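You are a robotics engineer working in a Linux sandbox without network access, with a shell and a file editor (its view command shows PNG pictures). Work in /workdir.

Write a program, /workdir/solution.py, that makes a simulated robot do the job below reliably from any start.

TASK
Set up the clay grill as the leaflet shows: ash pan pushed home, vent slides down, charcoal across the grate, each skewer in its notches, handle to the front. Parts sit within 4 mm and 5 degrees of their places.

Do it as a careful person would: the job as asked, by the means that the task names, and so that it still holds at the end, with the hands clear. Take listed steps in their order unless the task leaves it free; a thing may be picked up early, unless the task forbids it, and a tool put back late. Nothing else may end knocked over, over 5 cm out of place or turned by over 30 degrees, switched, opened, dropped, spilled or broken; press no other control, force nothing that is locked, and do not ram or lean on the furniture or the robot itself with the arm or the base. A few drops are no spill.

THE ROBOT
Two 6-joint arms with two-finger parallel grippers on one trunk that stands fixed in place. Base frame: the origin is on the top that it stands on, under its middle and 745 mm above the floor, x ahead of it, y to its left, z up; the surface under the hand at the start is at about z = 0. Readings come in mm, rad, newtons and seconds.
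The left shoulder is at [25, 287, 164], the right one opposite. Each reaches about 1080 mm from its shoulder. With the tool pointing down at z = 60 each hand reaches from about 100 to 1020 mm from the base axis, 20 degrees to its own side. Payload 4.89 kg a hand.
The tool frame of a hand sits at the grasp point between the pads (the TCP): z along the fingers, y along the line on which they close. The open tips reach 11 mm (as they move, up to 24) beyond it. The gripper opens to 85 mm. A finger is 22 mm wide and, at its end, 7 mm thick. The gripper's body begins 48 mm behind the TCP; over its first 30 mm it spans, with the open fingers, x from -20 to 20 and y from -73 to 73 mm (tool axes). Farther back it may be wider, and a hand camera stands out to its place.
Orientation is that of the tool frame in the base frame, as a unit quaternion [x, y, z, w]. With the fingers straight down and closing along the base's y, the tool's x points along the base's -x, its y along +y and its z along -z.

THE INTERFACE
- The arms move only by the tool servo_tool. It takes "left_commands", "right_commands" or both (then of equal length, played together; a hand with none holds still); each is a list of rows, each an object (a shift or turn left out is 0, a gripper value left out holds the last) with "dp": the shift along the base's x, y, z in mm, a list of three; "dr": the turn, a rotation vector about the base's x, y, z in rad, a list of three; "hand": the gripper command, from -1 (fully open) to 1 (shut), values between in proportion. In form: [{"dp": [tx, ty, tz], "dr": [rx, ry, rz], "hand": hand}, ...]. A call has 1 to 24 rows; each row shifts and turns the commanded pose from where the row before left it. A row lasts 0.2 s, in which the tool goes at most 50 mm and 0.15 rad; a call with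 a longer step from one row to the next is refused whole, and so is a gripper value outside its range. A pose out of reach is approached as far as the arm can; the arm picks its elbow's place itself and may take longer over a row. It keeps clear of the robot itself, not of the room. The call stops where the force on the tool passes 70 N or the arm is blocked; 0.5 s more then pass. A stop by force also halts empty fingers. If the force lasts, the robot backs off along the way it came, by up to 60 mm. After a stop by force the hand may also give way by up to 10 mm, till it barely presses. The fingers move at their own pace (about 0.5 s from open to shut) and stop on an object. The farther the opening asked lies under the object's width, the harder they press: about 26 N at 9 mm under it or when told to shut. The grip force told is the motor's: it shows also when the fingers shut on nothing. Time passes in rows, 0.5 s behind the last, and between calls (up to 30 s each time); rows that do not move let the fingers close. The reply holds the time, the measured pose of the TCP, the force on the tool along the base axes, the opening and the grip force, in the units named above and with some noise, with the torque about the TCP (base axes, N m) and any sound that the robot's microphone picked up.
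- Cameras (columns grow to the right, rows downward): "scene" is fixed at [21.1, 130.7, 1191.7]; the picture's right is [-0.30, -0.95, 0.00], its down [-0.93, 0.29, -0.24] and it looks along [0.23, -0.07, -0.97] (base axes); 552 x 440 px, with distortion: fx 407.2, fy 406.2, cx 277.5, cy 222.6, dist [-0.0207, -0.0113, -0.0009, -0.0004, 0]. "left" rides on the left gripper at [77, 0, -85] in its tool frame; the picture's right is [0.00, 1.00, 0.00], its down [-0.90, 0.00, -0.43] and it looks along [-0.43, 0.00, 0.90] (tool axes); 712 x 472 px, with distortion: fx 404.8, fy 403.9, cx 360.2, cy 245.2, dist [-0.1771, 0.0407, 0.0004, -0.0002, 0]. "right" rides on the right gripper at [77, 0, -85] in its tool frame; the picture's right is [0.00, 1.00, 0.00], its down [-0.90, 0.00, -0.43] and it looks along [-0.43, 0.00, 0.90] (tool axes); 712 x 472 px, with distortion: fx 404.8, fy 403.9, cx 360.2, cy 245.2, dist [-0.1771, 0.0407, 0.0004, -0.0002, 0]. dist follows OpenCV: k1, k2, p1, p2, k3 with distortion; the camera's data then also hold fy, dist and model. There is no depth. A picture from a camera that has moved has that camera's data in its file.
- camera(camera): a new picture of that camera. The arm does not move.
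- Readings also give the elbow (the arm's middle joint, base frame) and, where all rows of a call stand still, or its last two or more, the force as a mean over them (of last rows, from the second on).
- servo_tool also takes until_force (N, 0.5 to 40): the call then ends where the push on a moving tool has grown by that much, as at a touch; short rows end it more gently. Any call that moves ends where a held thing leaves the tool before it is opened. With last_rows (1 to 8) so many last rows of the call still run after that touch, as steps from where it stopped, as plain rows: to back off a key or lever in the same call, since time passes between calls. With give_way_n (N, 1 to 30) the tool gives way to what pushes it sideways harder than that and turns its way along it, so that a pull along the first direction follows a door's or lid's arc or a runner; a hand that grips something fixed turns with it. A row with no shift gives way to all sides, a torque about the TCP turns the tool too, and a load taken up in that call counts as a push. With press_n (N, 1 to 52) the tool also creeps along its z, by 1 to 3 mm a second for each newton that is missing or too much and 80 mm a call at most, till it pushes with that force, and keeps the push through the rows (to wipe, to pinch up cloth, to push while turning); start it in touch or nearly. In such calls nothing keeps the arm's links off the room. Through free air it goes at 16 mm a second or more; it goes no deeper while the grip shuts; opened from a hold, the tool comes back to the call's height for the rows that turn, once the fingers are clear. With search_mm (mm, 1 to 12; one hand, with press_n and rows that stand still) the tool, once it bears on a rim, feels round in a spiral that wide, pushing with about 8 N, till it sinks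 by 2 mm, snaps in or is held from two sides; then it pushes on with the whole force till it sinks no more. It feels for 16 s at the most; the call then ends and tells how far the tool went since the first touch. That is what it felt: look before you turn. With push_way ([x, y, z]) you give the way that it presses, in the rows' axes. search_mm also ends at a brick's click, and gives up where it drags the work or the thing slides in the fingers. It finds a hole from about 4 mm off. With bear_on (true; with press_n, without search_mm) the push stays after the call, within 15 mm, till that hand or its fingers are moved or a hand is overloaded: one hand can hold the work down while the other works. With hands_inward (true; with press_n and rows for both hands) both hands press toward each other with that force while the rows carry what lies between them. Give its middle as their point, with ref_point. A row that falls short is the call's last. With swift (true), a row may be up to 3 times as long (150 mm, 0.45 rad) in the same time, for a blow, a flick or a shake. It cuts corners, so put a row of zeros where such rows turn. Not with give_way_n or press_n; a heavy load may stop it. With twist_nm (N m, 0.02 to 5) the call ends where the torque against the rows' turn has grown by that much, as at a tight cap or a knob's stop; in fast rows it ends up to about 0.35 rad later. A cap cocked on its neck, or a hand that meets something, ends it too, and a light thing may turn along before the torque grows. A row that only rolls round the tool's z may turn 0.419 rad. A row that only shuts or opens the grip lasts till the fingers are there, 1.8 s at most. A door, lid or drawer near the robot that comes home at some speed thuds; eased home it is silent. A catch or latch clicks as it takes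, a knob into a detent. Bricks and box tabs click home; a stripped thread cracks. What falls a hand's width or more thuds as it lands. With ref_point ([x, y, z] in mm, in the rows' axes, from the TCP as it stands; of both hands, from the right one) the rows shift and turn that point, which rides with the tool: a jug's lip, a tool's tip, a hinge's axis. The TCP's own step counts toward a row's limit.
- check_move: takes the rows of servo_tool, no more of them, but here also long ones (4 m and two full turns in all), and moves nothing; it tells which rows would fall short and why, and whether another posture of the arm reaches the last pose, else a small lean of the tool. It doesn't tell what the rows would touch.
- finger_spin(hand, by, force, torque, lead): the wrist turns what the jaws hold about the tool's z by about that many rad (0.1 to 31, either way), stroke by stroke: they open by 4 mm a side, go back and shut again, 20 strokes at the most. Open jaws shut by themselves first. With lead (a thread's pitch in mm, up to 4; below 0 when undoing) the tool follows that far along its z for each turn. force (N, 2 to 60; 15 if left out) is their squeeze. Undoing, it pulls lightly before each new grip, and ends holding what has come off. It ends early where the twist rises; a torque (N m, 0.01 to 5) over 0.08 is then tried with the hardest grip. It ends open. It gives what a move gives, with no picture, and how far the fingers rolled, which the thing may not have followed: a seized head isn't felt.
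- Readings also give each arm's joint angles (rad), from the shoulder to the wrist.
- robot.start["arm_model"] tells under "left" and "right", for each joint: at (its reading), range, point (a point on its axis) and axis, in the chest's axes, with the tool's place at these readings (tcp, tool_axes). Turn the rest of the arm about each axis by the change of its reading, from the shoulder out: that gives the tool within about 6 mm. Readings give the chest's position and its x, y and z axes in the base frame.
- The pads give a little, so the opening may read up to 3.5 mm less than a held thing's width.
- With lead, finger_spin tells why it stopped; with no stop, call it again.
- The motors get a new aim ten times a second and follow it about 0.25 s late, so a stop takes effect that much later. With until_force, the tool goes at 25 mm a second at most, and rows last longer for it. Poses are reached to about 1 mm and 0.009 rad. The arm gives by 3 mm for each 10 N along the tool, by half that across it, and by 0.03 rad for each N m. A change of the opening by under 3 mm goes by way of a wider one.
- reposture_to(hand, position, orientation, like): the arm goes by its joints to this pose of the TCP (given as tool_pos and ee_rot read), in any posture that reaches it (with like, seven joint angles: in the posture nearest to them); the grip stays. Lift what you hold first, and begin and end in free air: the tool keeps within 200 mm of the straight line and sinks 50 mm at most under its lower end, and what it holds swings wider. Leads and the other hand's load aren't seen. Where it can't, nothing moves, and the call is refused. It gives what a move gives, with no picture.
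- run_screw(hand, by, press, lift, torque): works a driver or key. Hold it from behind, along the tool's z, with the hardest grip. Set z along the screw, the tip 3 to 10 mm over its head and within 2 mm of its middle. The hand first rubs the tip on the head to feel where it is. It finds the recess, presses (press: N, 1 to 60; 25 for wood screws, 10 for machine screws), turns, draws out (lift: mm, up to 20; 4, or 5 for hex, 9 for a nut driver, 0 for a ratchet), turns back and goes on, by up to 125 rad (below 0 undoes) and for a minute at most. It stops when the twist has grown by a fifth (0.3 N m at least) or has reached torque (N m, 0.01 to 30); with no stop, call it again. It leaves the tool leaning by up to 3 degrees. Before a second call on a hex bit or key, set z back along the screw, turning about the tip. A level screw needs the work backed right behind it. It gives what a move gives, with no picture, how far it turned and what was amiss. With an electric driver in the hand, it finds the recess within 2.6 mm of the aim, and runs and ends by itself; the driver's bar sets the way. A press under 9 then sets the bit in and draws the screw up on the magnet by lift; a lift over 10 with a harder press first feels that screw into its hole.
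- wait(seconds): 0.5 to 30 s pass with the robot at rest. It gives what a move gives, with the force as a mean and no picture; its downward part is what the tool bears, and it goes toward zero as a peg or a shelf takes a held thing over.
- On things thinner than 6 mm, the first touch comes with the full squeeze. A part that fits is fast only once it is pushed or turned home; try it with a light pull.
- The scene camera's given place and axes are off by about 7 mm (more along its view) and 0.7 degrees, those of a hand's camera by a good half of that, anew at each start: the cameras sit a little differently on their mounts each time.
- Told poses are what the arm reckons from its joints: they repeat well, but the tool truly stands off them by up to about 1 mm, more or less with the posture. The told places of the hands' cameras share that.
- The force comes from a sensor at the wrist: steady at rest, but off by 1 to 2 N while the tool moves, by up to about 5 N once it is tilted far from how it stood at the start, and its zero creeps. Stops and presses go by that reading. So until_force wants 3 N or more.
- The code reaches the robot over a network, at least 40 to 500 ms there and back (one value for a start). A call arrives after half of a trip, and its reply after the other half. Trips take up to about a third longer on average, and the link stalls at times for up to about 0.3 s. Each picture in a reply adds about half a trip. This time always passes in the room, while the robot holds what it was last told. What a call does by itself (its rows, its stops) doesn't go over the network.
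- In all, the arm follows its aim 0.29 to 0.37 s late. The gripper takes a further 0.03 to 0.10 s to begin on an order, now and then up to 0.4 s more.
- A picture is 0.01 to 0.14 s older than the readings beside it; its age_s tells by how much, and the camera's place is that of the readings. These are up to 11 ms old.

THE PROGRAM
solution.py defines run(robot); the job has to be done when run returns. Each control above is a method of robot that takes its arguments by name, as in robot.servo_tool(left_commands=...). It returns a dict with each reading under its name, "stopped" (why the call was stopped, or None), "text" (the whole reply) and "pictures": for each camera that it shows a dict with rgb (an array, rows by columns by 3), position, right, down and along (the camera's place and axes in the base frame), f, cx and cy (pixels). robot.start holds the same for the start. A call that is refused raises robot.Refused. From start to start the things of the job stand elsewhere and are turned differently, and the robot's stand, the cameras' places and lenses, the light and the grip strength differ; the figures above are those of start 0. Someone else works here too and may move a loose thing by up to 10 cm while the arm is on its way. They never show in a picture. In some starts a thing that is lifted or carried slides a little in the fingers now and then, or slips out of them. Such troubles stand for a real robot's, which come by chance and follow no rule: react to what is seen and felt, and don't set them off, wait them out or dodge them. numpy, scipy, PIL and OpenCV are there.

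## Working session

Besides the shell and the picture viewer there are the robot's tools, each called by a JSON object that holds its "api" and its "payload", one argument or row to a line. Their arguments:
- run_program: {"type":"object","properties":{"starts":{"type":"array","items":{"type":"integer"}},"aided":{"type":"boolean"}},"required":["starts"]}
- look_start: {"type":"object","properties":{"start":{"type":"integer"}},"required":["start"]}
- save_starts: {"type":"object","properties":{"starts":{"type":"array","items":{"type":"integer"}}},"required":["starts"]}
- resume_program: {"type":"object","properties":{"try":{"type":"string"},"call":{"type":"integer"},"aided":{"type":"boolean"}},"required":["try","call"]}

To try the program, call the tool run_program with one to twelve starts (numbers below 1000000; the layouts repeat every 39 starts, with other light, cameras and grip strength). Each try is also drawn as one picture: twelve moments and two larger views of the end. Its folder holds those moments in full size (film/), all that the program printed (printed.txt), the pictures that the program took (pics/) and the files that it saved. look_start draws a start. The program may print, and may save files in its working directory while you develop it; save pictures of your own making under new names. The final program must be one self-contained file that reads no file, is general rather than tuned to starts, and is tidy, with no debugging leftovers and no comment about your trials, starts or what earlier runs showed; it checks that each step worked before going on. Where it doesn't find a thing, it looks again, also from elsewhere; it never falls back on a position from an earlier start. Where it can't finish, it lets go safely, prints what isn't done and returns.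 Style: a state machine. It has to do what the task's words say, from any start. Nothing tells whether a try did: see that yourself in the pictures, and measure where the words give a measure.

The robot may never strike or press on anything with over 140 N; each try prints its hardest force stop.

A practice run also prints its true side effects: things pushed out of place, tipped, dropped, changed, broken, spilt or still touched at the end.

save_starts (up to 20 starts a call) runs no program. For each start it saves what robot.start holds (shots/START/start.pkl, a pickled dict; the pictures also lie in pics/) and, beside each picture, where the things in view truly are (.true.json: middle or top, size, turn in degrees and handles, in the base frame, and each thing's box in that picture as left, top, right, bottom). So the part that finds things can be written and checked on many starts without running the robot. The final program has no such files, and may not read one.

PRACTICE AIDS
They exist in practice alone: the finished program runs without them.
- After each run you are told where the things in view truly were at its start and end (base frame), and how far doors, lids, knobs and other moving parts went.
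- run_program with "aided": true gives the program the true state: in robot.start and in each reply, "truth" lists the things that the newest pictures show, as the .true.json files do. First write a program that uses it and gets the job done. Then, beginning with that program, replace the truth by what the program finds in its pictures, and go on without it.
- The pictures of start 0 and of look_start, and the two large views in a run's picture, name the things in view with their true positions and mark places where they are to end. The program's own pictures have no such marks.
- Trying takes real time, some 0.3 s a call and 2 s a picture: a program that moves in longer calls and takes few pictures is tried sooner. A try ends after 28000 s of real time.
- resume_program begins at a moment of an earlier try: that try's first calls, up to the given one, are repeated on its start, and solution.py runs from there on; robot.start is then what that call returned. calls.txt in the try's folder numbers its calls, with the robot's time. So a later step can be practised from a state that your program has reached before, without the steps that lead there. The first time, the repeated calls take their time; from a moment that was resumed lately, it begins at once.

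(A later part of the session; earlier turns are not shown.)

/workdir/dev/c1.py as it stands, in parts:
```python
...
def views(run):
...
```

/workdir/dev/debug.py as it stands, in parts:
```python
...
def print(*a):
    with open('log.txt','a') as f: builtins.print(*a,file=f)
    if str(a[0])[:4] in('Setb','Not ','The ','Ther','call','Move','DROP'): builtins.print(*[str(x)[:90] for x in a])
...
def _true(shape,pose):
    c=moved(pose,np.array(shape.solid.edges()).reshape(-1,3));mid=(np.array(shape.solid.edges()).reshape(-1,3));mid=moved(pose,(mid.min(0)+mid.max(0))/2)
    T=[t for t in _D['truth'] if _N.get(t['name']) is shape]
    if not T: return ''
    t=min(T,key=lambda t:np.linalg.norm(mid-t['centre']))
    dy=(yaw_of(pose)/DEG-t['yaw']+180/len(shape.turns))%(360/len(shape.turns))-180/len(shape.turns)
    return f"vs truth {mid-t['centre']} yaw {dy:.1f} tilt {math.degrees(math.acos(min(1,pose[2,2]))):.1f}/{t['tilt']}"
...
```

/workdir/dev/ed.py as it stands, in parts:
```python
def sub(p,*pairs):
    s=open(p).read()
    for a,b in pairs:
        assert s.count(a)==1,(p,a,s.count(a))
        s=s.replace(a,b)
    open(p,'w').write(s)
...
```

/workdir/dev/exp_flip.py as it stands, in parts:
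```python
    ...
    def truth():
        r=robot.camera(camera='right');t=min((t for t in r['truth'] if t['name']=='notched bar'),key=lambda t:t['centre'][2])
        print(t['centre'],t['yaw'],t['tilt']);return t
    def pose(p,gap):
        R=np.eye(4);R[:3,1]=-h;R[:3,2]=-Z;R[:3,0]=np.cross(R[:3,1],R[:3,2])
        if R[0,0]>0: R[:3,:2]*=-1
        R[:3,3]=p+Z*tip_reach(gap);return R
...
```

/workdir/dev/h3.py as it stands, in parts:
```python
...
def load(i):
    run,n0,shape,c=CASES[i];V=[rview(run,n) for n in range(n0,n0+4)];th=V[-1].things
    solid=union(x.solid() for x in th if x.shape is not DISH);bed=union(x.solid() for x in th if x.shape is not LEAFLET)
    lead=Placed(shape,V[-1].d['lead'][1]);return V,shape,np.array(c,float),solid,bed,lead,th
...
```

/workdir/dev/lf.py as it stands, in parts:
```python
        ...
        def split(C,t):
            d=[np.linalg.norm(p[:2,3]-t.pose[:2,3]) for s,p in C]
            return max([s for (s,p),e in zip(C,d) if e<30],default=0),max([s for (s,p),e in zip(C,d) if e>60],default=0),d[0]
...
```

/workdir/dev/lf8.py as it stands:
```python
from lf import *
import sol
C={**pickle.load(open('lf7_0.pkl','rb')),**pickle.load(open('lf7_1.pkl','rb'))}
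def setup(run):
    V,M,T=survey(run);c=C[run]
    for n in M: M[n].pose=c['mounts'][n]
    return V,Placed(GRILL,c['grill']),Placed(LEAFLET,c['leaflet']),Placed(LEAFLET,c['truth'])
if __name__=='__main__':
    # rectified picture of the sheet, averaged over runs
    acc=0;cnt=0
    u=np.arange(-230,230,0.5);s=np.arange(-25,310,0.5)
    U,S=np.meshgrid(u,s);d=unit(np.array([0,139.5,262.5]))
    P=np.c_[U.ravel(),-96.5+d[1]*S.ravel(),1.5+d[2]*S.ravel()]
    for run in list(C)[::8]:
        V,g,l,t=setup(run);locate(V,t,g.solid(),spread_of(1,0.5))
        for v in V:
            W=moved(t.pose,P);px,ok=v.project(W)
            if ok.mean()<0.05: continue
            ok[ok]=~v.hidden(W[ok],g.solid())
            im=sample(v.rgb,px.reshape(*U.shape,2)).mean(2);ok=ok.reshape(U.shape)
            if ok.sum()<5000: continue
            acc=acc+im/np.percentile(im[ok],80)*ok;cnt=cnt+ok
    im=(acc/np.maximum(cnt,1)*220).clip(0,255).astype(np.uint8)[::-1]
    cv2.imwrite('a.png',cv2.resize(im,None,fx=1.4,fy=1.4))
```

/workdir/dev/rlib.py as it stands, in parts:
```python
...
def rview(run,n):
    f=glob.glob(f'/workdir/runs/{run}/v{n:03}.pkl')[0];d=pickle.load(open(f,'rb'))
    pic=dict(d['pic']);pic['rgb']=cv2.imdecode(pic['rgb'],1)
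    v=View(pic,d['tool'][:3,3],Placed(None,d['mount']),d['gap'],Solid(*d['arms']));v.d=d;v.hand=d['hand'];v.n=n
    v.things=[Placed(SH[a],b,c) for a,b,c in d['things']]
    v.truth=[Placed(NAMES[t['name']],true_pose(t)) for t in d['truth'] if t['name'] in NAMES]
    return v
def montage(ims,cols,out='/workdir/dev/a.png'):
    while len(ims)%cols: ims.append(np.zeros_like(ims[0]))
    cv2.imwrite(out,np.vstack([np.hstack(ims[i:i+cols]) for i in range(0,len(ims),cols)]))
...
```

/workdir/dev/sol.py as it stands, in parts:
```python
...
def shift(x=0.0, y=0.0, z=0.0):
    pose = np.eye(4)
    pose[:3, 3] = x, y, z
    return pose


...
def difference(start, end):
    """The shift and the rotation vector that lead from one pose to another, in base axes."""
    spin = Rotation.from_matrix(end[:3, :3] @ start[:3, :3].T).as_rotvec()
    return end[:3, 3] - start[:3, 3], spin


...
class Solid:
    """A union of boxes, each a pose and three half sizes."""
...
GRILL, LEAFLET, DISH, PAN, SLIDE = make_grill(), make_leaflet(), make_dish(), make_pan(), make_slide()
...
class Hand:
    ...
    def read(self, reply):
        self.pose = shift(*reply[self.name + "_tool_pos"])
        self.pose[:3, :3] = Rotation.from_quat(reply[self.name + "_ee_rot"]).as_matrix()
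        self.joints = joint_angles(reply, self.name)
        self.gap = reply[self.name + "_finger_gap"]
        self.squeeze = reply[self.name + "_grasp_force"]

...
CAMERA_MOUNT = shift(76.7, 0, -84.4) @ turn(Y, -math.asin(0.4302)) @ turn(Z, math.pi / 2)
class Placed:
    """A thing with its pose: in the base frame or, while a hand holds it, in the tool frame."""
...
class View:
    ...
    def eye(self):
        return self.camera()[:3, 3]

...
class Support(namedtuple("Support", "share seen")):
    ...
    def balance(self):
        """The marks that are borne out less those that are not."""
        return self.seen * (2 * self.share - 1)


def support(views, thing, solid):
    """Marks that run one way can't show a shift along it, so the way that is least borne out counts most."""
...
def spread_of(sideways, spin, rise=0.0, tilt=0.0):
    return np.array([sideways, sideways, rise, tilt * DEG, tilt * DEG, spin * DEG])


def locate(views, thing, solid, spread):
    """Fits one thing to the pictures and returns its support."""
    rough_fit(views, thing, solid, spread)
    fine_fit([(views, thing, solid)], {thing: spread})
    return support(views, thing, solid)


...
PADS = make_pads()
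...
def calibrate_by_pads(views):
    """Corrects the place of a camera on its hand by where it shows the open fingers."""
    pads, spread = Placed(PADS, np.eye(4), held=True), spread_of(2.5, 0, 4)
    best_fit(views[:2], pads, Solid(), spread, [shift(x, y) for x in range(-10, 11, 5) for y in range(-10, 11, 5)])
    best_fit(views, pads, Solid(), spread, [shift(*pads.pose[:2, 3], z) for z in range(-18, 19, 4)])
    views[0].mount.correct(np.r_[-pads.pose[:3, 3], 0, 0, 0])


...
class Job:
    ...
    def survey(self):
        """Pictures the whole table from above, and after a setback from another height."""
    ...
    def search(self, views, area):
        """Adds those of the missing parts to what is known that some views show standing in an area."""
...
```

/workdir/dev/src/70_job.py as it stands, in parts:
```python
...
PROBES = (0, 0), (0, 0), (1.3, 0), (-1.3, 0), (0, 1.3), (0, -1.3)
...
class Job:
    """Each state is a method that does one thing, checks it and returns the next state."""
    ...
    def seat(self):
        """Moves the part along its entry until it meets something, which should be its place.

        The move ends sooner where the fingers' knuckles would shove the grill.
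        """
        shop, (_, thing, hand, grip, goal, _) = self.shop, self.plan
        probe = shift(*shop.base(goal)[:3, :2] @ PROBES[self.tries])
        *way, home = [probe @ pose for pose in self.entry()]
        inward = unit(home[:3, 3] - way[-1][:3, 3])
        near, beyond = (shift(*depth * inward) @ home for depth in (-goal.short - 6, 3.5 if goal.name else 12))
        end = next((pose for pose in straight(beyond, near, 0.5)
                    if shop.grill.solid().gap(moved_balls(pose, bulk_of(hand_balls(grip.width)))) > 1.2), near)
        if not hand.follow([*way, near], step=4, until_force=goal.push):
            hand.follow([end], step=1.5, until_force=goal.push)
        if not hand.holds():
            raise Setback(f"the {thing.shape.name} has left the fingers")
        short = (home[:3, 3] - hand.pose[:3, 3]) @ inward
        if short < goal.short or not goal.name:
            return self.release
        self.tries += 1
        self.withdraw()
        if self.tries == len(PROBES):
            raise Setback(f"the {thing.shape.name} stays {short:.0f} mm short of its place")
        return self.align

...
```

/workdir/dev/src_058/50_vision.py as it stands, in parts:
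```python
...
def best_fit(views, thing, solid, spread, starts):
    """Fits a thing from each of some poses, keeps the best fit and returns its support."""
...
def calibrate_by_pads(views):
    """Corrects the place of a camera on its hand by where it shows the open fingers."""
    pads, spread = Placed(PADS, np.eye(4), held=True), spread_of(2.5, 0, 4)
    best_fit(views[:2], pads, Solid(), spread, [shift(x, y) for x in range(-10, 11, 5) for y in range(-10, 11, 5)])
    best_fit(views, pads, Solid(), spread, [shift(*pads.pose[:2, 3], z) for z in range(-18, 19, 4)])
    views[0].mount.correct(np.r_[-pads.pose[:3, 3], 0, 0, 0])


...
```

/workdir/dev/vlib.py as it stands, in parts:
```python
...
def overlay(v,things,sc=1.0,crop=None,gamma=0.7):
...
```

```bash
cd /workdir; sed -n 1,62p runs/060_start156/log.txt | cut -c1-235
```

```text
    fit v[1, 2, 3, 4, 5, 6, 7, 8, 9, 10, 11, 12, 13, 14] leaflet s=0.84 last=[0.88, 157.15] d=[-0.8 -0.1  0. ] r=[0.  0.  1.2] vs truth [-0.7 -1.1 -0.8] yaw 0.1 tilt 0.0/0
   found [('rim fr', 371, 269, 92), ('ash pa', 261, -55, -90), ('grate', 203, 317, 86), ('log', 111, 113, -3), ('log', 194, -210, 6), ('log', 105, -138, 49), ('notche', 517, 331, 89), ('notche', 614, -310, 72), ('dish', 319, -377, 94),
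   MOVED make_room leaflet [649.0, 255.0, 133.0] -90.0 tilt 0
    fit v[15, 16] leaflet s=0.72 last=[0.75, 409.77] d=[-0.4 -2.2  0. ] r=[ 0.   0.  -0.2] vs truth [-1.2 -1.1 -0.8] yaw -0.1 tilt 0.0/0
[42 t=104] make_room up to v16 [] []
[42 t=104] PLAN ash pan at [261.5 -54.8   0. ] -> ash pan right lean 22 x [-0.   0.9  0.4] open 29.6 cost 4.9 cpu 0.9
   MOVED approach clay grill [442.0, -62.0, 58.0] 81.0 tilt 0
    fit v[17] ash pan s=0.97 last=[0.97, 271.0] d=[ 1.4 -0.9  1.4] r=[0.  0.  0.1] vs truth [ 1.  -0.6  1.4] yaw 0.5 tilt 0.0/0
    fit v[17, 18] ash pan s=0.98 last=[0.99, 272.95] d=[ 0.1  0.1 -0.1] r=[ 0.   0.  -0.1] vs truth [ 1.1 -0.6  1.3] yaw 0.4 tilt 0.0/0
    gap 8.0 20.6
    fit v[19] ash pan held s=0.98 last=[0.98, 257.88] d=[-1.1 -0.1  0.2] r=[ 0.  -0.  -0.1] vs truth [-0.3 -0.8  0.5] yaw -0.1 tilt 0.2/1
    fit v[19] grill s=0.00 last=[0.0, 0.0] d=[0. 0. 0.] r=[0. 0. 0.] vs truth [ 2.2 29.3  4.3] yaw 0.5 tilt 0.0/0
      stop: stopped in row 11 (right hand): touch [-0.4 -0.5 -0.8] at [  -6.  -112.5    4.6] [-0.4 -0.2 -3.3] []
    not seated, try 1
    fit v[20] ash pan held s=0.98 last=[0.98, 258.81] d=[-0.1  0.4  0.1] r=[-0.  -0.1  0.3] vs truth [-0.8 -0.4  1.3] yaw 0.3 tilt 0.2/0
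    fit v[20] grill s=0.00 last=[0.0, 0.0] d=[0. 0. 0.] r=[0. 0. 0.] vs truth [ 4.2 29.3  4.3] yaw -1.5 tilt 0.0/0
      stop: stopped in row 12 (right hand): touch [-0.3  0.6 -0.1] at [  -4.6 -111.3    4.3] [-0.2 -0.  -2. ] []
    not seated, try 2
   MOVED align clay grill [438.0, -61.0, 58.0] 83.0 tilt 0
    fit v[21] ash pan held s=0.98 last=[0.98, 257.7] d=[-0.1 -0.   0.2] r=[-0.1 -0.1 -0. ] vs truth [-0.5 -0.8  0.5] yaw -0.2 tilt 0.1/1
    fit v[21] grill s=0.00 last=[0.0, 0.0] d=[0. 0. 0.] r=[0. 0. 0.] vs truth [ 6.2 28.3  4.3] yaw -1.5 tilt 0.0/0
      stop: stopped in row 13 (right hand): touch [-0.3 -0.5 -0.2] at [  -1.  -108.2    5.6] [0.  0.2 0.1] []
    not seated, try 3
    fit v[22] ash pan held s=0.98 last=[0.98, 257.25] d=[-0.1 -0.   0.1] r=[-0.  -0.1 -0. ] vs truth [-0.1 -0.9  0.9] yaw 0.4 tilt 0.2/1
    fit v[22] grill s=0.00 last=[0.0, 0.0] d=[0. 0. 0.] r=[0. 0. 0.] vs truth [ 9.2 27.3  4.3] yaw -3.5 tilt 0.0/0
      stop: stopped in row 14 (right hand): touch [-0.1 -0.4 -0.4] at [  -2.2 -104.2    4.7] [ 0.1 -0.3 -0.1] []
    not seated, try 4
   MOVED align clay grill [433.0, -60.0, 58.0] 86.0 tilt 0
    fit v[23] ash pan held s=0.98 last=[0.98, 257.37] d=[-0.1 -0.   0.2] r=[-0.  -0.2 -0. ] vs truth [-0.9 -0.3  0.1] yaw -0.3 tilt 0.2/0
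    fit v[23] grill s=0.00 last=[0.0, 0.0] d=[0. 0. 0.] r=[0. 0. 0.] vs truth [11.2 27.3  4.3] yaw -4.5 tilt 0.0/0
      stop: stopped in row 15 (right hand): touch [-0.4  0.1 -0.6] at [  -1.  -101.7    4.9] [-0.1  0.1 -0.1] []
    not seated, try 5
    fit v[24] ash pan held s=0.98 last=[0.98, 257.41] d=[-0.1 -0.   0.1] r=[-0.1 -0.1 -0. ] vs truth [-0.4 -0.5  0.3] yaw 0.6 tilt 0.1/0
    fit v[24] grill s=0.00 last=[0.0, 0.0] d=[0. 0. 0.] r=[0. 0. 0.] vs truth [12.2 26.3  4.3] yaw -5.5 tilt 0.0/0
      stop: stopped in row 16 (right hand): touch [ 0.7 -0.4 -0.1] at [  0.3 -97.9   5.7] [0.1 0.1 0.1] []
Setback: the ash pan stays 97 mm short of its place
      stop: stopped in row 13 (right hand): touch [-2.2  0.8  2.5] at [ 0.4 -0.3  1.5] [-0.  -0.3 -0.2] []
    seated off [ 0.4 -0.3  1.5] [-0.  -0.3 -0.2] squeeze 20.4 tries 0
   MOVED sight_grill clay grill [430.0, -58.0, 58.0] 88.0 tilt 0
   MOVED sight_grill ash pan [280.0, 30.0, 15.0] -90.0 tilt 0
    fit v[25] grill s=1.00 last=[1.0, 305.02] d=[-14.9 -27.8   1.4] r=[0.  0.  6.3] vs truth [-0.7 -2.5  5.7] yaw -0.2 tilt 0.0/0
[97 t=219] sight_grill up to v25 [] []
[97 t=219] PLAN ash pan at [280.   29.9   0. ] -> ash pan right lean 18 x [-0.   1.   0.3] open 29.6 cost 5.2 cpu 1.2
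    fit v[26] ash pan s=0.99 last=[0.99, 269.92] d=[ 0.7 -0.7  1.3] r=[ 0.  0. -0.] vs truth [ 0.9 -0.8  1.3] yaw -0.0 tilt 0.0/0
    fit v[26, 27] ash pan s=0.97 last=[0.94, 261.54] d=[-0.   0.3  0. ] r=[ 0.  0. -0.] vs truth [ 0.8 -0.5  1.4] yaw -0.0 tilt 0.0/0
    gap 8.0 20.9
    fit v[28] ash pan held s=0.98 last=[0.98, 250.99] d=[-0.1 -0.1  0.3] r=[-0.   0.2 -0.1] vs truth [-0.3 -0.7  1.3] yaw 0.6 tilt 0.2/0
    fit v[28] grill s=0.00 last=[0.0, 0.0] d=[0. 0. 0.] r=[0. 0. 0.] vs truth [-0.7 -2.5  4.3] yaw -0.2 tilt 0.0/0
      stop: stopped in row 12 (right hand): touch [-1.3  3.  -0.3] at [  0.3 -17.4   0.8] [-0.2  0.2 -0.7] []
    not seated, try 1
    fit v[29] ash pan held s=0.98 last=[0.98, 251.81] d=[-0.1  0.4  0.5] r=[-0.1 -0.3  0.3] vs truth [-0.2 -0.2  0.9] yaw 0.1 tilt 0.3/1
    fit v[29] grill s=0.00 last=[0.0, 0.0] d=[0. 0. 0.] r=[0. 0. 0.] vs truth [ 0.3 -1.5  4.3] yaw -0.2 tilt 0.0/0
      stop: stopped in row 12 (right hand): touch [-2.2  2.9  0.4] at [  0.2 -16.4   1.8] [ 0.4 -0.2 -0. ] []
    not seated, try 2
    fit v[30] ash pan held s=0.99 last=[0.99, 251.51] d=[-0.4  0.1  0.8] r=[ 0.1 -0.8  0.1] vs truth [-0.1  0.3  1. ] yaw 0.3 tilt 1.1/1
    fit v[30] grill s=0.00 last=[0.0, 0.0] d=[0. 0. 0.] r=[0. 0. 0.] vs truth [ 0.3 -1.5  4.3] yaw -0.2 tilt 0.0/0
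      stop: stopped in row 9 (right hand): touch [-0.4 -0.7  1.3] at [ 1.  -0.1  0.1] [-0.6  0.1 -0.1] []
    seated off [ 1.  -0.1  0.1] [-0.6  0.1 -0.1] squeeze 20.5 tries 2
    fit v[31, 32] grill s=0.90 last=[0.93, 257.11] d=[-0.3  0.7  0.2] r=[0.  0.  0.2] vs truth [-0.1 -0.8  4.6] yaw 0.1 tilt 0.0/0
    fit v[31, 32] ash pan s=0.81 last=[0.73, 246.24] d=[ 0.7 -0.6  0.1] r=[ 0.  0. -0.] vs truth [ 0.2 -1.3  0.1] yaw 0.0 tilt 0.0/0
    VERIFY ash pan [-0.6 -0.7  1.3] [ 0. -0. -0.]
[133 t=301] PLAN vent slide at [ 434.4 -221.7    0. ] -> [ 480.  -290.1] right lean 15 x [-1.   0.  -0.3] open 28 cost 10.7 cpu 3.1
```

```bash
cd /workdir && python3 - <<'E'
import glob,re,collections,pickle,numpy as np
runs=[f for f in sorted(glob.glob('runs/0[3-6]*/log.txt')) if int(f[5:8]) in (31,32,33,35,39,46,50,51,52,53,55,60)]
print(len(runs))
for f in runs:
    pos=None;plan='';L=open(f).read().split('\n')
    d=pickle.load(open(f.replace('log.txt','v001.pkl'),'rb'))
    g=[t for t in d['truth'] if t['name']=='clay grill']
    if not g: continue
    pos=np.array(g[0]['centre'][:2]);yaw=g[0]['yaw'];k=0
    for l in L:
        if '] PLAN' in l: plan=l[:90];k+=1
        m=re.match(r'\s+MOVED (\w+) clay grill \[([-\d.]+), ([-\d.]+), .*\] ([-\d.]+)',l)
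        if m:
            p=np.array([float(m[2]),float(m[3])])
            if np.linalg.norm(p-pos)>9: print(f[5:-8],m[1],p-pos,float(m[4])-yaw,k,plan)
            pos=p;yaw=float(m[4])
print()
H=collections.Counter()
for f in runs:
    k=0
    for l in open(f):
        if '] PLAN' in l: k+=1
        if 'is not where it was seen' in l: H[k,l.strip()[13:-26]]+=1
print(sorted(H.items()))
E
```

```text
104
060_start156 approach [ -3. -29.] 0.0 1 [42 t=104] PLAN ash pan at [261.5 -54.8   0. ] -> ash pan right lean 22 x [-0.   0.9  0.4]

[((1, 'ash pa'), 2), ((2, 'vent slid'), 2), ((3, 'vent slid'), 3), ((4, 'grat'), 2), ((4, 'lo'), 1), ((4, 'vent slid'), 1), ((5, 'grat'), 1), ((5, 'lo'), 3), ((5, 'vent slid'), 1), ((6, 'lo'), 9), ((7, 'lo'), 5), ((7, 'vent slid'), 1), ((8, 'lo'), 6), ((8, 'rim fram'), 1), ((9, 'lo'), 2), ((9, 'rim fram'), 1), ((10, 'lo'), 1), ((10, 'notched ba'), 1), ((10, 'rim fram'), 1), ((11, 'notched ba'), 1), ((12, 'leek skewe'), 1), ((13, 'dumpling skewe'), 1), ((13, 'leek skewe'), 1), ((14, 'meatball skewe'), 2)]
```

```bash
cd /workdir/dev && python3 - <<'E'
from rlib import *
for n in range(12,19):
    v=rview('060_start156',n)
    print(n,v.d['state'],v.hand,v.d['tool'][:3,3],[(t['name'],t['centre'],t['yaw']) for t in v.d['truth'] if t['name'] in('clay grill','leaflet')])
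E
sed -n 28,50p ../runs/060_start156/calls.txt | cut -c1-100; python3 rlib.py 060_start156 b 15 16 17 18
```

```text
12 calibrate left [452.3 -60.3 264.5] [('clay grill', [445.0, -33.0, 58.0], 81.0), ('leaflet', [649.0, 230.0, 133.0], -90.0)]
13 calibrate left [479.3 -33.4 218.8] [('clay grill', [445.0, -33.0, 58.0], 81.0), ('leaflet', [649.0, 230.0, 133.0], -90.0)]
14 calibrate left [451.8  -7.4 263.3] [('clay grill', [445.0, -33.0, 58.0], 81.0), ('leaflet', [649.0, 230.0, 133.0], -90.0)]
15 make_room left [641.7  18.1 329.4] [('clay grill', [445.0, -33.0, 58.0], 81.0), ('leaflet', [649.0, 255.0, 133.0], -90.0)]
16 make_room left [536.3  18.2 356.2] [('clay grill', [445.0, -33.0, 58.0], 81.0), ('leaflet', [649.0, 255.0, 133.0], -90.0)]
17 approach right [169.2 -56.   93.6] [('clay grill', [442.0, -62.0, 58.0], 81.0)]
18 approach right [183.5 -57.   62. ] [('clay grill', [442.0, -62.0, 58.0], 81.0)]
28 59.4 s camera
29 62.9 s servo_tool
30 62.9 s camera
31 66.4 s servo_tool
32 66.5 s camera
33 87.2 s servo_tool
34 88.8 s servo_tool
35 92.8 s servo_tool
36 96.1 s servo_tool
37 98.7 s servo_tool
38 100.2 s servo_tool
39 102.6 s servo_tool
40 102.7 s camera
41 104.4 s servo_tool
42 104.4 s camera
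43 106.5 s servo_tool
44 111.9 s servo_tool
45 118.0 s servo_tool
46 123.5 s servo_tool
47 127.5 s servo_tool
48 128.5 s servo_tool
49 128.6 s camera
50 130.1 s servo_tool
```

View /workdir/dev/a.png

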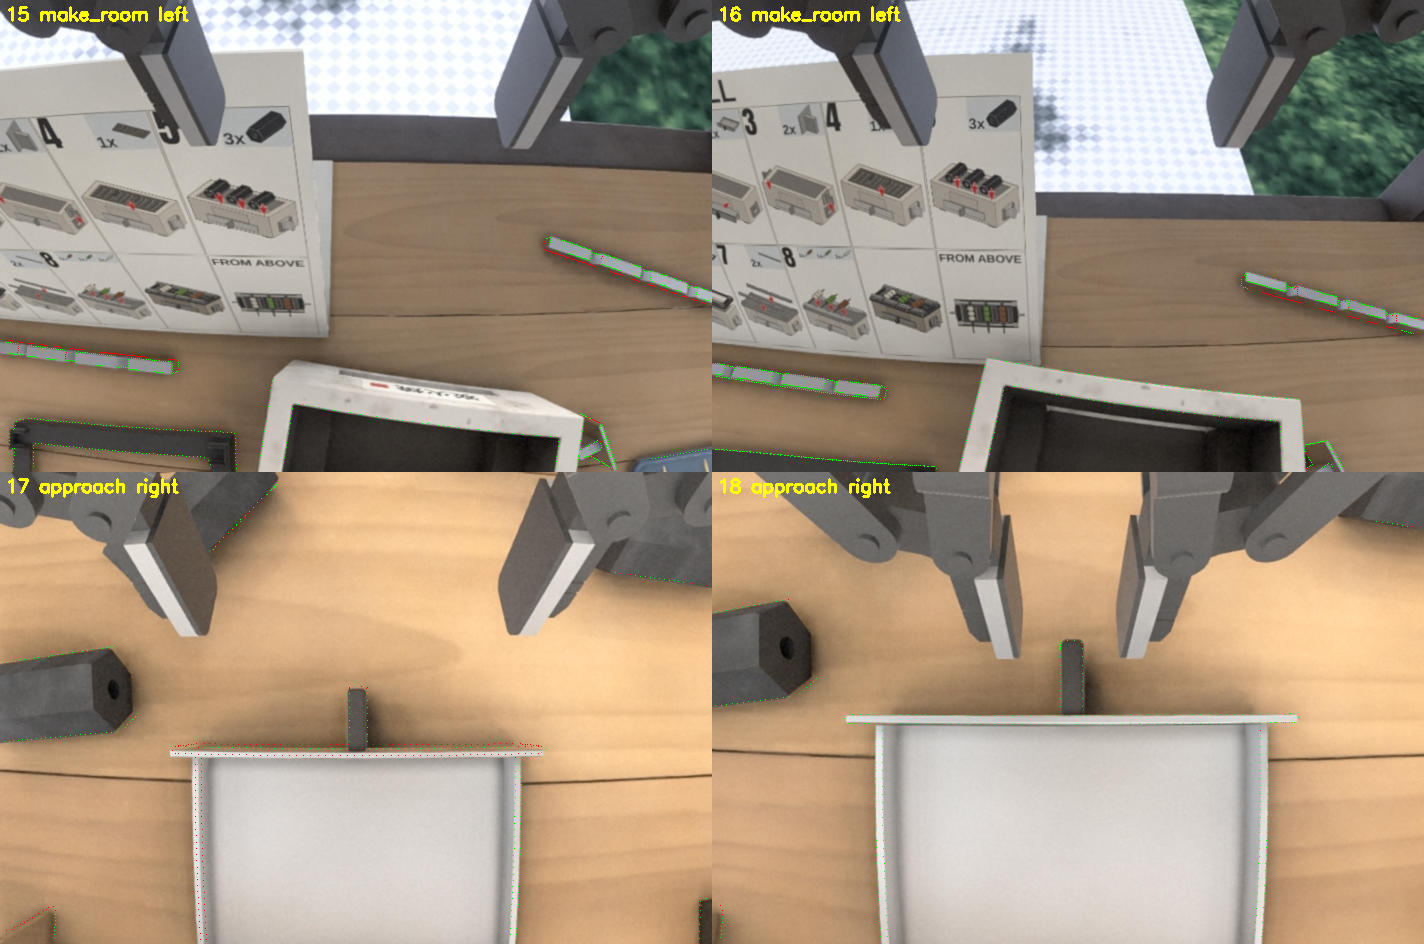

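```bash
cd /workdir && python3 - <<'E'
import glob,re,collections,numpy as np
runs=[f for f in sorted(glob.glob('runs/0[3-6]*/log.txt')) if int(f[5:8]) in (39,46,50,51,52,53,55,60)]
print(len(runs));low=[];N=collections.Counter()
for f in runs:
    L=open(f).read().split('\n');seq=[];part=''
    for i,l in enumerate(L):
        if '] PLAN' in l: part=re.search(r'PLAN (.*) at',l)[1]
        m=re.search(r'fit v\[\d+\] (grill|rim frame) s=([\d.]+) last=\[([\d.]+), ([\d.]+)\].*?(vs truth.*)?$',l)
        if m and ' held ' in L[i-1]:
            N[part,float(m[4])>60]+=1
            if float(m[4])>40 and float(m[2])<0.62: low.append((f[5:-8],part,m[1],m[2],m[4],(m[5] or '')[:40]))
        if 'not seated' in l or 'short of its place' in l:
            m=re.search(r'at \[(.*?)\]',L[i-1]);seq.append(np.round(np.linalg.norm(np.array(m[1].split(),float))) if m else -1)
            if 'short of' in l: print(f[5:-8],part,seq,'GAVE UP');seq=[]
        elif 'seated off' in l and seq: print(f[5:-8],part,[int(s) for s in seq],'ok');seq=[]
        elif l.startswith('Setback') and seq: print(f[5:-8],part,[int(s) for s in seq],l[9:60]);seq=[]
print(sorted(N.items()))
for l in low: print(l)
E
```

```text
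82
039_start116 notched bar [7] ok
039_start78 rim frame [11] ok
039_start82 grate [55, 55, 58] ok
039_start84 vent slide [-1, -1] ok
039_start86 ash pan [109, 108] the ash pan has slid too far in the fingers
046_start91 vent slide [38, 42, 48] ok
046_start94 vent slide [36, 43, 47] ok
046_start94 rim frame [11] ok
046_start99 vent slide [37, 39, 39, 44, 36] ok
050_start108 vent slide [-1, np.float64(35.0), np.float64(37.0), np.float64(47.0), np.float64(35.0), np.float64(38.0)] GAVE UP
050_start108 vent slide [37] ok
050_start109 vent slide [43, 45] ok
050_start111 vent slide [np.float64(48.0), np.float64(49.0), np.float64(49.0), np.float64(47.0), np.float64(49.0), np.float64(49.0)] GAVE UP
051_start114 vent slide [35] ok
051_start115 vent slide [np.float64(41.0), np.float64(40.0), np.float64(40.0), np.float64(26.0), np.float64(36.0), np.float64(34.0)] GAVE UP
051_start115 vent slide [11] ok
051_start118 vent slide [26] ok
051_start124 notched bar [8] ok
053_start127 vent slide [42, 46, 48] ok
053_start128 vent slide [47, 45] ok
053_start128 vent slide [46, 45, 47] ok
053_start132 notched bar [np.float64(6.0), np.float64(7.0), np.float64(6.0), np.float64(8.0), np.float64(7.0), np.float64(9.0)] GAVE UP
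053_start132 notched bar [6, 7, 7, 10, 9] ok
053_start132 notched bar [8, 8, 11] ok
053_start136 vent slide [38] ok
055_start139 vent slide [36] ok
055_start140 ash pan [107] the ash pan has slid too far in the fingers
055_start140 vent slide [45, 42, 48] ok
055_start141 vent slide [46, 46, 47] ok
055_start142 vent slide [31, 32, 48] ok
055_start147 vent slide [-1, -1] ok
055_start147 notched bar [7] ok
055_start148 vent slide [np.float64(32.0), np.float64(34.0), np.float64(42.0), np.float64(31.0), np.float64(36.0), np.float64(28.0)] GAVE UP
055_start148 vent slide [np.float64(39.0), np.float64(39.0), np.float64(39.0), np.float64(39.0), np.float64(39.0), np.float64(39.0)] GAVE UP
055_start148 vent slide [np.float64(46.0), np.float64(47.0), np.float64(49.0), np.float64(35.0), np.float64(49.0), np.float64(47.0)] GAVE UP
055_start149 vent slide [22, 28, 40, 22, 35] ok
060_start156 ash pan [np.float64(113.0), np.float64(111.0), np.float64(108.0), np.float64(104.0), np.float64(102.0), np.float64(98.0)] GAVE UP
060_start156 ash pan [17, 16] ok
060_start175 ash pan [15] ok
[(('ash pan', False), 105), (('dumpling skewer', True), 78), (('grate', False), 27), (('grate', True), 67), (('leek skewer', True), 84), (('log', True), 264), (('meatball skewer', True), 77), (('notched bar', True), 186), (('rim frame', True), 96), (('vent slide', True), 265)]
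('039_start82', 'grate', 'grill', '0.61', '128.87', 'vs truth [-0.2 -2.2  2.4] yaw -0.0 tilt ')
('039_start82', 'grate', 'grill', '0.58', '126.83', 'vs truth [-0.1 -1.1  3.8] yaw -0.0 tilt ')
('050_start106', 'notched bar', 'rim frame', '0.33', '101.34', 'vs truth [ 2.3 -1.1 -0.8] yaw -0.4 tilt ')
('050_start108', 'notched bar', 'rim frame', '0.29', '105.24', 'vs truth [-2.6  0.3 -0.3] yaw 0.5 tilt 0')
('050_start111', 'meatball skewer', 'rim frame', '0.57', '190.86', 'vs truth [-0.6  0.2 -0.5] yaw -0.4 tilt ')
('051_start118', 'vent slide', 'grill', '0.47', '105.01', 'vs truth [ 0.3 -0.   5.2] yaw 0.4 tilt 0')
('051_start118', 'vent slide', 'grill', '0.30', '103.71', 'vs truth [ 0.1 -0.4  4.7] yaw 0.3 tilt 0')
('051_start118', 'vent slide', 'grill', '0.30', '102.28', 'vs truth [1.2 1.2 5.1] yaw 0.5 tilt 0.0/')
('051_start118', 'dumpling skewer', 'rim frame', '0.56', '221.62', 'vs truth [ 1.1  0.9 -0.6] yaw 0.5 tilt 0')
('051_start118', 'leek skewer', 'rim frame', '0.58', '311.06', 'vs truth [ 0.8  1.7 -0.1] yaw 0.4 tilt 0')
('051_start120', 'notched bar', 'rim frame', '0.33', '101.27', 'vs truth [-1.9 -1.2 -0.6] yaw -0.5 tilt ')
('051_start125', 'notched bar', 'rim frame', '0.32', '103.69', 'vs truth [-1.9 -0.  -0.6] yaw -0.1 tilt ')
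('053_start127', 'notched bar', 'rim frame', '0.32', '97.51', 'vs truth [-1.7 -0.  -0.7] yaw 0.3 tilt 0')
('053_start128', 'vent slide', 'grill', '0.48', '100.32', 'vs truth [ 0.9 -0.   6.6] yaw 0.0 tilt 0')
('053_start128', 'vent slide', 'grill', '0.23', '67.73', 'vs truth [0.8 1.3 6.4] yaw 0.1 tilt 0.0/')
('053_start128', 'vent slide', 'grill', '0.25', '66.82', 'vs truth [1.1 1.  6.6] yaw 0.0 tilt 0.0/')
('053_start128', 'vent slide', 'grill', '0.25', '68.6', 'vs truth [0.9 1.1 6.7] yaw 0.1 tilt 0.0/')
('053_start128', 'vent slide', 'grill', '0.47', '102.59', 'vs truth [ 0.8 -0.2  6.8] yaw 0.1 tilt 0')
('053_start128', 'log', 'grill', '0.50', '181.09', 'vs truth [ 1.1 -1.7  7. ] yaw -0.1 tilt ')
('053_start128', 'log', 'grill', '0.52', '183.9', 'vs truth [ 1.2 -1.8  6.3] yaw -0.0 tilt ')
('053_start128', 'notched bar', 'rim frame', '0.42', '103.37', 'vs truth [0.4 0.5 0.9] yaw 0.1 tilt 0.3/')
('053_start129', 'notched bar', 'rim frame', '0.33', '112.8', 'vs truth [-1.6 -0.9 -1.4] yaw 0.3 tilt 0')
('053_start132', 'notched bar', 'rim frame', '0.18', '71.26', 'vs truth [ 1.  -3.   5.5] yaw -0.7 tilt ')
('053_start132', 'notched bar', 'rim frame', '0.60', '76.4', 'vs truth [ 0.4 -0.6  5.1] yaw -0.4 tilt ')
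('053_start132', 'notched bar', 'rim frame', '0.61', '74.74', 'vs truth [ 0.7 -0.6  5.4] yaw -0.4 tilt ')
('053_start132', 'notched bar', 'rim frame', '0.19', '70.44', 'vs truth [ 1.  -3.   5.4] yaw -0.6 tilt ')
('053_start132', 'dumpling skewer', 'rim frame', '0.53', '176.57', 'vs truth [ 0.1 -2.7  5.2] yaw -0.5 tilt ')
('053_start132', 'leek skewer', 'rim frame', '0.49', '261.11', 'vs truth [ 0.1 -3.8  5. ] yaw -0.4 tilt ')
('053_start132', 'meatball skewer', 'rim frame', '0.41', '128.57', 'vs truth [ 1.1 -2.3  5.8] yaw -0.6 tilt ')
('053_start135', 'grate', 'grill', '0.43', '77.69', 'vs truth [ 0.8 -0.1  6.4] yaw -0.1 tilt ')
('053_start135', 'notched bar', 'rim frame', '0.30', '93.4', 'vs truth [-1.   0.5 -0.4] yaw -0.1 tilt ')
('055_start144', 'notched bar', 'rim frame', '0.31', '111.76', 'vs truth [-1.5 -0.2 -0.2] yaw 0.4 tilt 0')
('055_start146', 'grate', 'grill', '0.53', '76.12', 'vs truth [-0.3  0.2  4.3] yaw 0.4 tilt 0')
('055_start148', 'vent slide', 'grill', '0.29', '105.35', 'vs truth [-1.3  0.1  4.8] yaw -0.1 tilt ')
('060_start1', 'meatball skewer', 'rim frame', '0.56', '181.52', 'vs truth [ 0.6 -0.1 -1. ] yaw 0.3 tilt 0')
('060_start191', 'meatball skewer', 'rim frame', '0.52', '96.71', 'vs truth [-0.2 -0.2 -0.9] yaw -0.2 tilt ')
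```

```bash
cd /workdir/dev && python3 - <<'E'
from ed import sub
sub('src/70_job.py',
("        if self.tries == len(PROBES):\n","        if self.tries >= (len(PROBES) if short < 70 else 2):\n"))
E
cat > hook_cal.py <<'E'


_cbg=calibrate_by_grill
def calibrate_by_grill(views,grill):
    r=_cbg(views,grill);print('The cal',[v.n for v in views],[round(support([v],grill,Solid()).share,2) for v in views],_true(GRILL,grill.pose));print('The mount',*difference(CAMERA_MOUNT,views[0].mount.pose));return r
Job.find_front=lambda job:None
PATIENCE=0
E
./build.sh dev/debug.py dev/hook_cal.py
```

```text
(no output)
```

{"api": "run_program", "payload": {
  "starts": [157],
  "aided": true
}}

```text
start 157: the program ran to its end; ended at 84 s after 34 calls; force stops 0; side effects: none; picture: runs/061_start157/film.png
truly, at the start (base frame, mm): clay grill middle [467.0, 40.0, 58.0], turned -95.0 degrees; ash pan middle [300.0, 62.0, 15.0], turned -89.0 degrees; fire grate middle [272.0, 331.0, 11.0], turned -109.0 degrees; charcoal log middle [242.0, -293.0, 18.0], turned 156.0 degrees; charcoal log middle [179.0, 118.0, 18.0], turned -170.0 degrees; charcoal log middle [256.0, -444.0, 18.0], turned 36.0 degrees; vent slide middle [372.0, -150.0, 22.0], turned -76.0 degrees; vent slide middle [505.0, -157.0, 22.0], turned 116.0 degrees; rim frame middle [449.0, 367.0, 13.0], turned 91.0 degrees; notched bar middle [566.0, 341.0, 8.0], turned -91.0 degrees; notched bar middle [672.0, -141.0, 8.0], turned 136.0 degrees; dumpling skewer middle [444.0, -303.0, 18.0], turned -95.0 degrees; leek skewer middle [439.0, -354.0, 16.0], turned -95.0 degrees; meatball skewer middle [449.0, -251.0, 18.0], turned -95.0 degrees; leaflet middle [690.0, 276.0, 133.0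], turned -89.0 degrees; square dish middle [446.0, -303.0, 6.0], turned -95.0 degrees
truly, at the end (base frame, mm): clay grill middle [467.0, 40.0, 58.0], turned -95.0 degrees; ash pan middle [300.0, 62.0, 15.0], turned -89.0 degrees; fire grate middle [272.0, 331.0, 11.0], turned -109.0 degrees; charcoal log middle [242.0, -293.0, 18.0], turned 156.0 degrees; charcoal log middle [179.0, 118.0, 18.0], turned -170.0 degrees; charcoal log middle [256.0, -444.0, 18.0], turned 36.0 degrees; vent slide middle [372.0, -150.0, 22.0], turned -76.0 degrees; vent slide middle [505.0, -157.0, 22.0], turned 116.0 degrees; rim frame middle [449.0, 367.0, 13.0], turned 91.0 degrees; notched bar middle [566.0, 341.0, 8.0], turned -91.0 degrees; notched bar middle [672.0, -141.0, 8.0], turned 136.0 degrees; dumpling skewer middle [444.0, -303.0, 18.0], turned -95.0 degrees; leek skewer middle [439.0, -354.0, 16.0], turned -95.0 degrees; meatball skewer middle [449.0, -251.0, 18.0], turned -95.0 degrees
The cal [5, 6, 7, 8, 9, 10, 11] [np.float64(0.0), np.float64(0.0), np.float64(0.0), np.float64(0.98), np.float64(1.0), np. vs truth [ 0.4 -0.2  4.7] yaw 0.4 tilt 0.0/0
The mount [-1.1 -1.2  6.1] [-0.  0. -0.]
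The cal [1, 2, 3, 4, 12, 13, 14] [np.float64(0.25), np.float64(0.82), np.float64(0.49), np.float64(0.27), np.float64(0.27), vs truth [-8.5  3.1  5.5] yaw 0.1 tilt 0.0/0
The mount [12.4  9.9  3.4] [ 0. -0.  0.]
Setback: the grill is not where it was seen
Not done: ash pan, right vent slide, left vent slide, grate, left log, right log, middle l
calls 34 pics 14 time 83.4 cpu 6.993827039
```

```bash
cd /workdir/dev && export OMP_NUM_THREADS=1 OPENBLAS_NUM_THREADS=1; grep "The " ../runs/061_start157/log.txt | sed 's/np.float64//g'; cat > pc.py <<'E'
from lf import *
V,M,T=survey('061_start157');S=[v for v in V if v.d['state']=='survey' and v.hand=='left']
pads,spread=Placed(PADS,np.eye(4),True),spread_of(2.5,0,4);R=[]
for x in range(-10,11,5):
  for y in range(-10,11,5):
    pads.pose=shift(x,y);f=locate(S[:2],pads,Solid(),spread);R.append((round(f.balance(),1),round(f.share,2),pads.pose[:3,3].round(1).tolist()))
for r in sorted(R,reverse=True)[:12]: print(r)
calibrate_by_pads(S);print(difference(CAMERA_MOUNT,M['left'].pose)[0])
montage([overlay(v,[Placed(PADS,np.eye(4),True)],1.0) for v in S],2)
E
python3 pc.py; python3 - <<'E'
import glob,pickle,numpy as np
from sol import *
R=[]
for f in glob.glob('../runs/05[0-5]*/v030.pkl')+glob.glob('../runs/05[0-5]*/v060.pkl'):
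    d=pickle.load(open(f,'rb'));R.append(difference(CAMERA_MOUNT,d['mount'])[0])
R=np.array(R);print(R.mean(0),R.std(0),np.abs(R).max(0))
E
```

```text
The cal [5, 6, 7, 8, 9, 10, 11] [(0.0), (0.0), (0.0), (0.98), (1.0), (1.0), (0.99)] vs truth [ 0.4 -0.2  4.7] yaw 0.4 tilt 0.0/0
The mount [-1.1 -1.2  6.1] [-0.  0. -0.]
The cal [1, 2, 3, 4, 12, 13, 14] [(0.25), (0.82), (0.49), (0.27), (0.27), (0.16), (0.26)] vs truth [-8.5  3.1  5.5] yaw 0.1 tilt 0.0/0
The mount [12.4  9.9  3.4] [ 0. -0.  0.]
(np.float64(-40.0), np.float64(0.4), [-7.0, -7.7, 8.3])
(np.float64(-40.4), np.float64(0.4), [-6.9, -7.7, 8.3])
(np.float64(-52.8), np.float64(0.38), [-12.4, -4.8, 2.5])
(np.float64(-53.5), np.float64(0.38), [-2.1, -10.4, 0.4])
(np.float64(-53.7), np.float64(0.37), [-12.4, -4.8, 2.5])
(np.float64(-55.0), np.float64(0.37), [3.7, 6.3, -5.1])
(np.float64(-55.4), np.float64(0.37), [3.7, 6.3, -5.0])
(np.float64(-75.5), np.float64(0.31), [-6.5, 7.3, -7.2])
(np.float64(-86.9), np.float64(0.3), [2.6, 0.2, -1.9])
(np.float64(-88.3), np.float64(0.29), [2.6, 0.2, -0.7])
(np.float64(-89.6), np.float64(0.29), [-0.7, 10.1, -2.1])
(np.float64(-92.7), np.float64(0.29), [7.1, 3.5, 0.2])
[ 6.96  7.8  -8.51]
[ 0.33503807 -0.22317926 -2.11467626] [3.23705318 2.11316182 4.43180754] [ 7.73666565  6.33993149 11.53691487]
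```

View /workdir/dev/a.png

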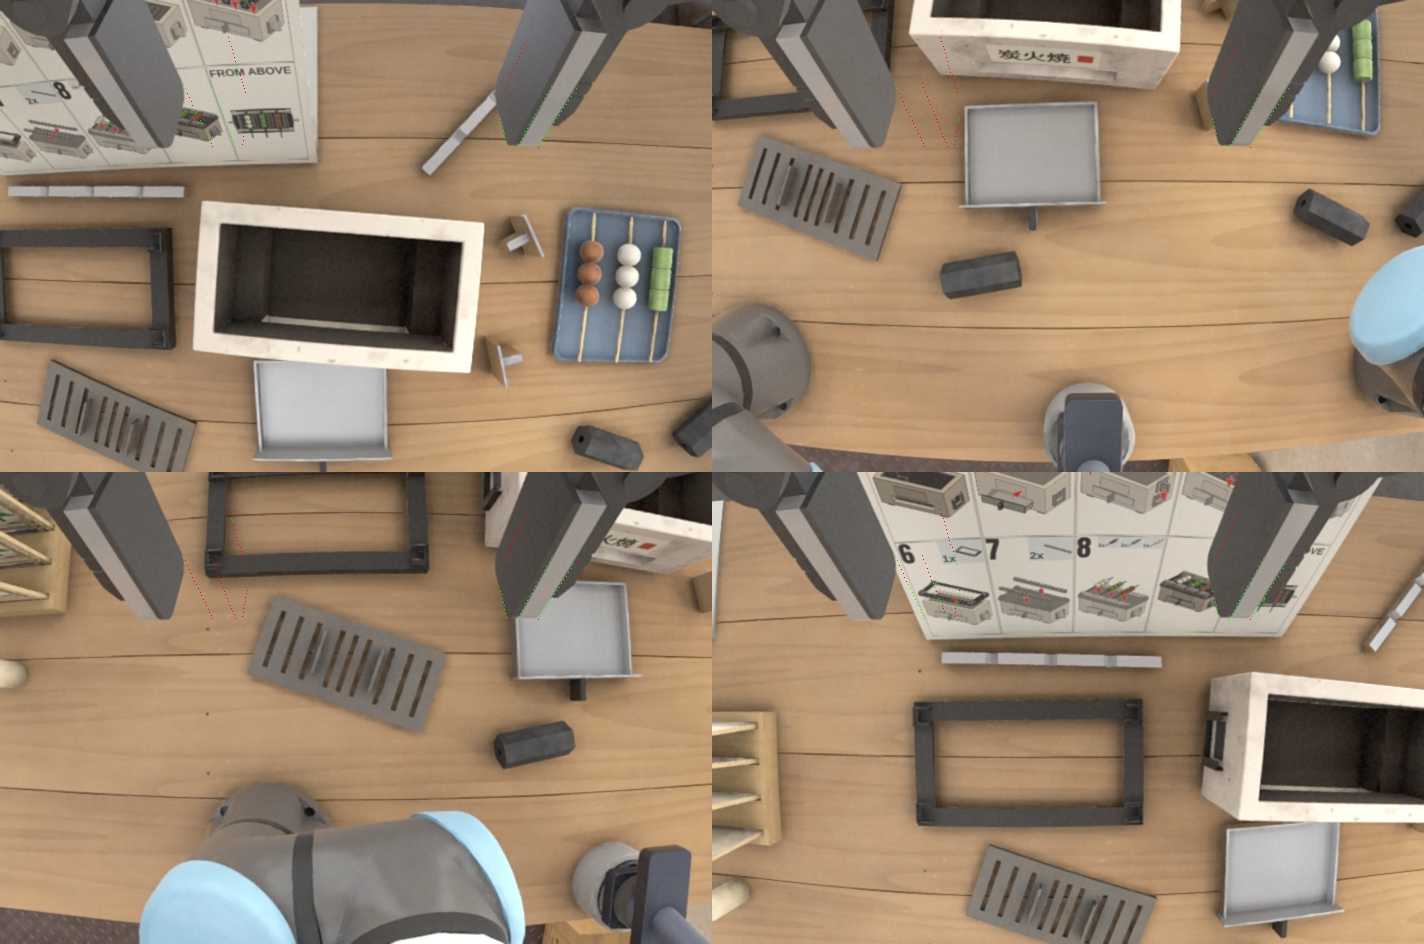

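```bash
cd /workdir/dev && export OMP_NUM_THREADS=1 OPENBLAS_NUM_THREADS=1; python3 - <<'E'
from ed import sub
sub('src/50_vision.py',
('''    best_fit(views[:2], pads, Solid(), spread, [shift(x, y) for x in range(-10, 11, 5) for y in range(-10, 11, 5)])
''','''    offsets = itertools.product(range(-10, 11, 5), range(-10, 11, 5), (-12, 0, 12))
    best_fit(views[:2], pads, Solid(), spread, [shift(*offset) for offset in offsets])
'''))
E
./build.sh; cat > pc2.py <<'E'
from lf8 import *
k=int(sys.argv[1])
for run in (['061_start157']+list(C)[1::4])[k::2]:
    V,M,T=survey(run);out=[]
    for h in M:
        S=[v for v in V if v.d['state']=='survey' and v.hand==h];t0=time.process_time()
        calibrate_by_pads(S);d=difference(CAMERA_MOUNT,M[h].pose)[0]
        ref=difference(CAMERA_MOUNT,C[run]['mounts'][h])[0] if run in C else 0*d
        out.append('%s err %.1f s=%.2f %.0fs'%(d.round(1),np.linalg.norm(d-ref),support(S,Placed(PADS,np.eye(4),True),Solid()).share,time.process_time()-t0))
    print(run,*out,flush=True)
E
time (timeout 280 python3 pc2.py 0 > l0.txt 2>&1 & timeout 280 python3 pc2.py 1 > l1.txt 2>&1; wait); cat l0.txt l1.txt
```

```text
061_start157 [-7.1 -3.5 14.1] err 16.2 s=0.86 3s [-0.8 -0.4  6.3] err 6.4 s=0.87 3s
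054_start10 [-1.7  1.7  4.4] err 0.8 s=0.79 3s [-3.  -1.1  8.5] err 0.2 s=0.90 3s
032_start27 [  1.8  -2.1 -10.7] err 0.3 s=0.87 3s [ 3.3 -4.2 -9.3] err 0.5 s=0.91 3s
038_start49 [ 1.5  3.4 -5.3] err 2.1 s=0.81 3s [-4.   4.6  3.6] err 0.5 s=0.88 3s
039_start88 [-1.8  0.8 -0.4] err 1.2 s=0.84 3s [1.1 3.3 6.2] err 1.1 s=0.90 3s
050_start104 [1.3 1.1 2.4] err 1.0 s=0.82 2s [ 0.4 -1.9 -4.4] err 0.6 s=0.76 2s
052_start120 [ 1.4 -2.6 -5.8] err 0.3 s=0.87 2s [ 3.9  4.8 -7.6] err 1.8 s=0.76 2s
053_start136 [-0.4 -1.5 -4.4] err 1.0 s=0.88 2s [-2.4 -3.2 -1.2] err 0.2 s=0.87 2s
056_start1 [ 0.9 -2.7  2. ] err 0.9 s=0.87 2s [-3.8 -2.3  4.4] err 0.3 s=0.88 2s
016_start18 [-8.7  0.9 14.5] err 0.7 s=0.83 3s [ 0.2  0.5 -3. ] err 1.0 s=0.87 3s
033_start36 [ 2.6 -4.1 -4.1] err 0.3 s=0.87 3s [-0.4 -3.1  0.5] err 0.9 s=0.90 3s
039_start79 [-1.1  2.3  1.1] err 0.5 s=0.83 3s [-2.5 -1.3  3.7] err 0.5 s=0.86 3s
046_start95 [ 4.  -1.   5.4] err 0.6 s=0.89 3s [-3.1  3.1  4.3] err 0.3 s=0.88 3s
050_start111 [0.3 2.8 0.3] err 0.7 s=0.88 3s [-2.5 -1.4 -3.1] err 1.3 s=0.94 3s
053_start127 [-2.9  0.6 -4.5] err 1.3 s=0.91 3s [ 0.9  2.  -7.1] err 0.8 s=0.97 3s
055_start143 [ 0.9 -0.7 -8.8] err 0.5 s=0.82 3s [ 5.7  1.8 -5.4] err 0.5 s=0.79 3s
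054_start2 [ 2.7  4.2 -3. ] err 1.2 s=0.87 3s [-3.3  1.2 -1. ] err 0.7 s=0.94 3s
019_start19 [ 1.  -1.8 -3.4] err 0.8 s=0.87 3s [ 2.4  4.  -1. ] err 0.7 s=0.91 3s
019_start37 [ 2.9 -1.8  0.3] err 1.4 s=0.85 3s [ 3.9  1.9 -3.5] err 0.5 s=0.94 3s
038_start80 [-0.5 -1.8  4.9] err 0.5 s=0.85 3s [ 5.3 -3.3 -5.1] err 0.7 s=0.89 3s
046_start96 [-1.8 -6.3  2.2] err 0.5 s=0.88 3s [-0.3  0.9  2.3] err 1.0 s=0.85 3s
050_start112 [ -0.3  -0.2 -11.7] err 1.0 s=0.81 2s [ 4.6  0.5 -6.1] err 0.7 s=0.97 2s
053_start128 [-1.8  1.8  0.7] err 2.1 s=0.87 2s [-2.6  1.3 -0.4] err 0.7 s=0.89 2s
055_start144 [-1.9  2.1 -0.8] err 0.9 s=0.85 2s [ 4.7 -3.4  0.5] err 0.5 s=0.94 2s
054_start9 [-1.7 -1.3 -3.1] err 0.7 s=0.91 3s [-1.9 -4.4  6.7] err 1.3 s=0.88 3s
032_start26 [ 0.2 -0.5  2.3] err 0.9 s=0.82 3s [ 0.1  1.5 -2.7] err 0.8 s=0.78 3s
038_start48 [ 0.6 -0.3 -4.3] err 0.6 s=0.86 3s [-3.5  3.8  2.9] err 0.3 s=0.79 3s
039_start87 [-0.5  1.9 -7.1] err 0.6 s=0.85 3s [ 1.1 -2.1 -2.5] err 1.1 s=0.72 3s
050_start103 [-4.6  0.2  7.4] err 0.4 s=0.88 3s [ 4.5  1.4 -8.7] err 0.6 s=0.85 3s
051_start119 [-0.9 -3.8 -6.9] err 0.7 s=0.95 3s [ 1.1  0.5 -9.4] err 0.9 s=0.85 3s
053_start135 [ 2.2 -4.5 -6.4] err 2.1 s=0.89 3s [ 4.9  2.7 -9. ] err 1.4 s=0.85 3s
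real	1m27.628s
user	2m47.074s
sys	0m0.320s
```

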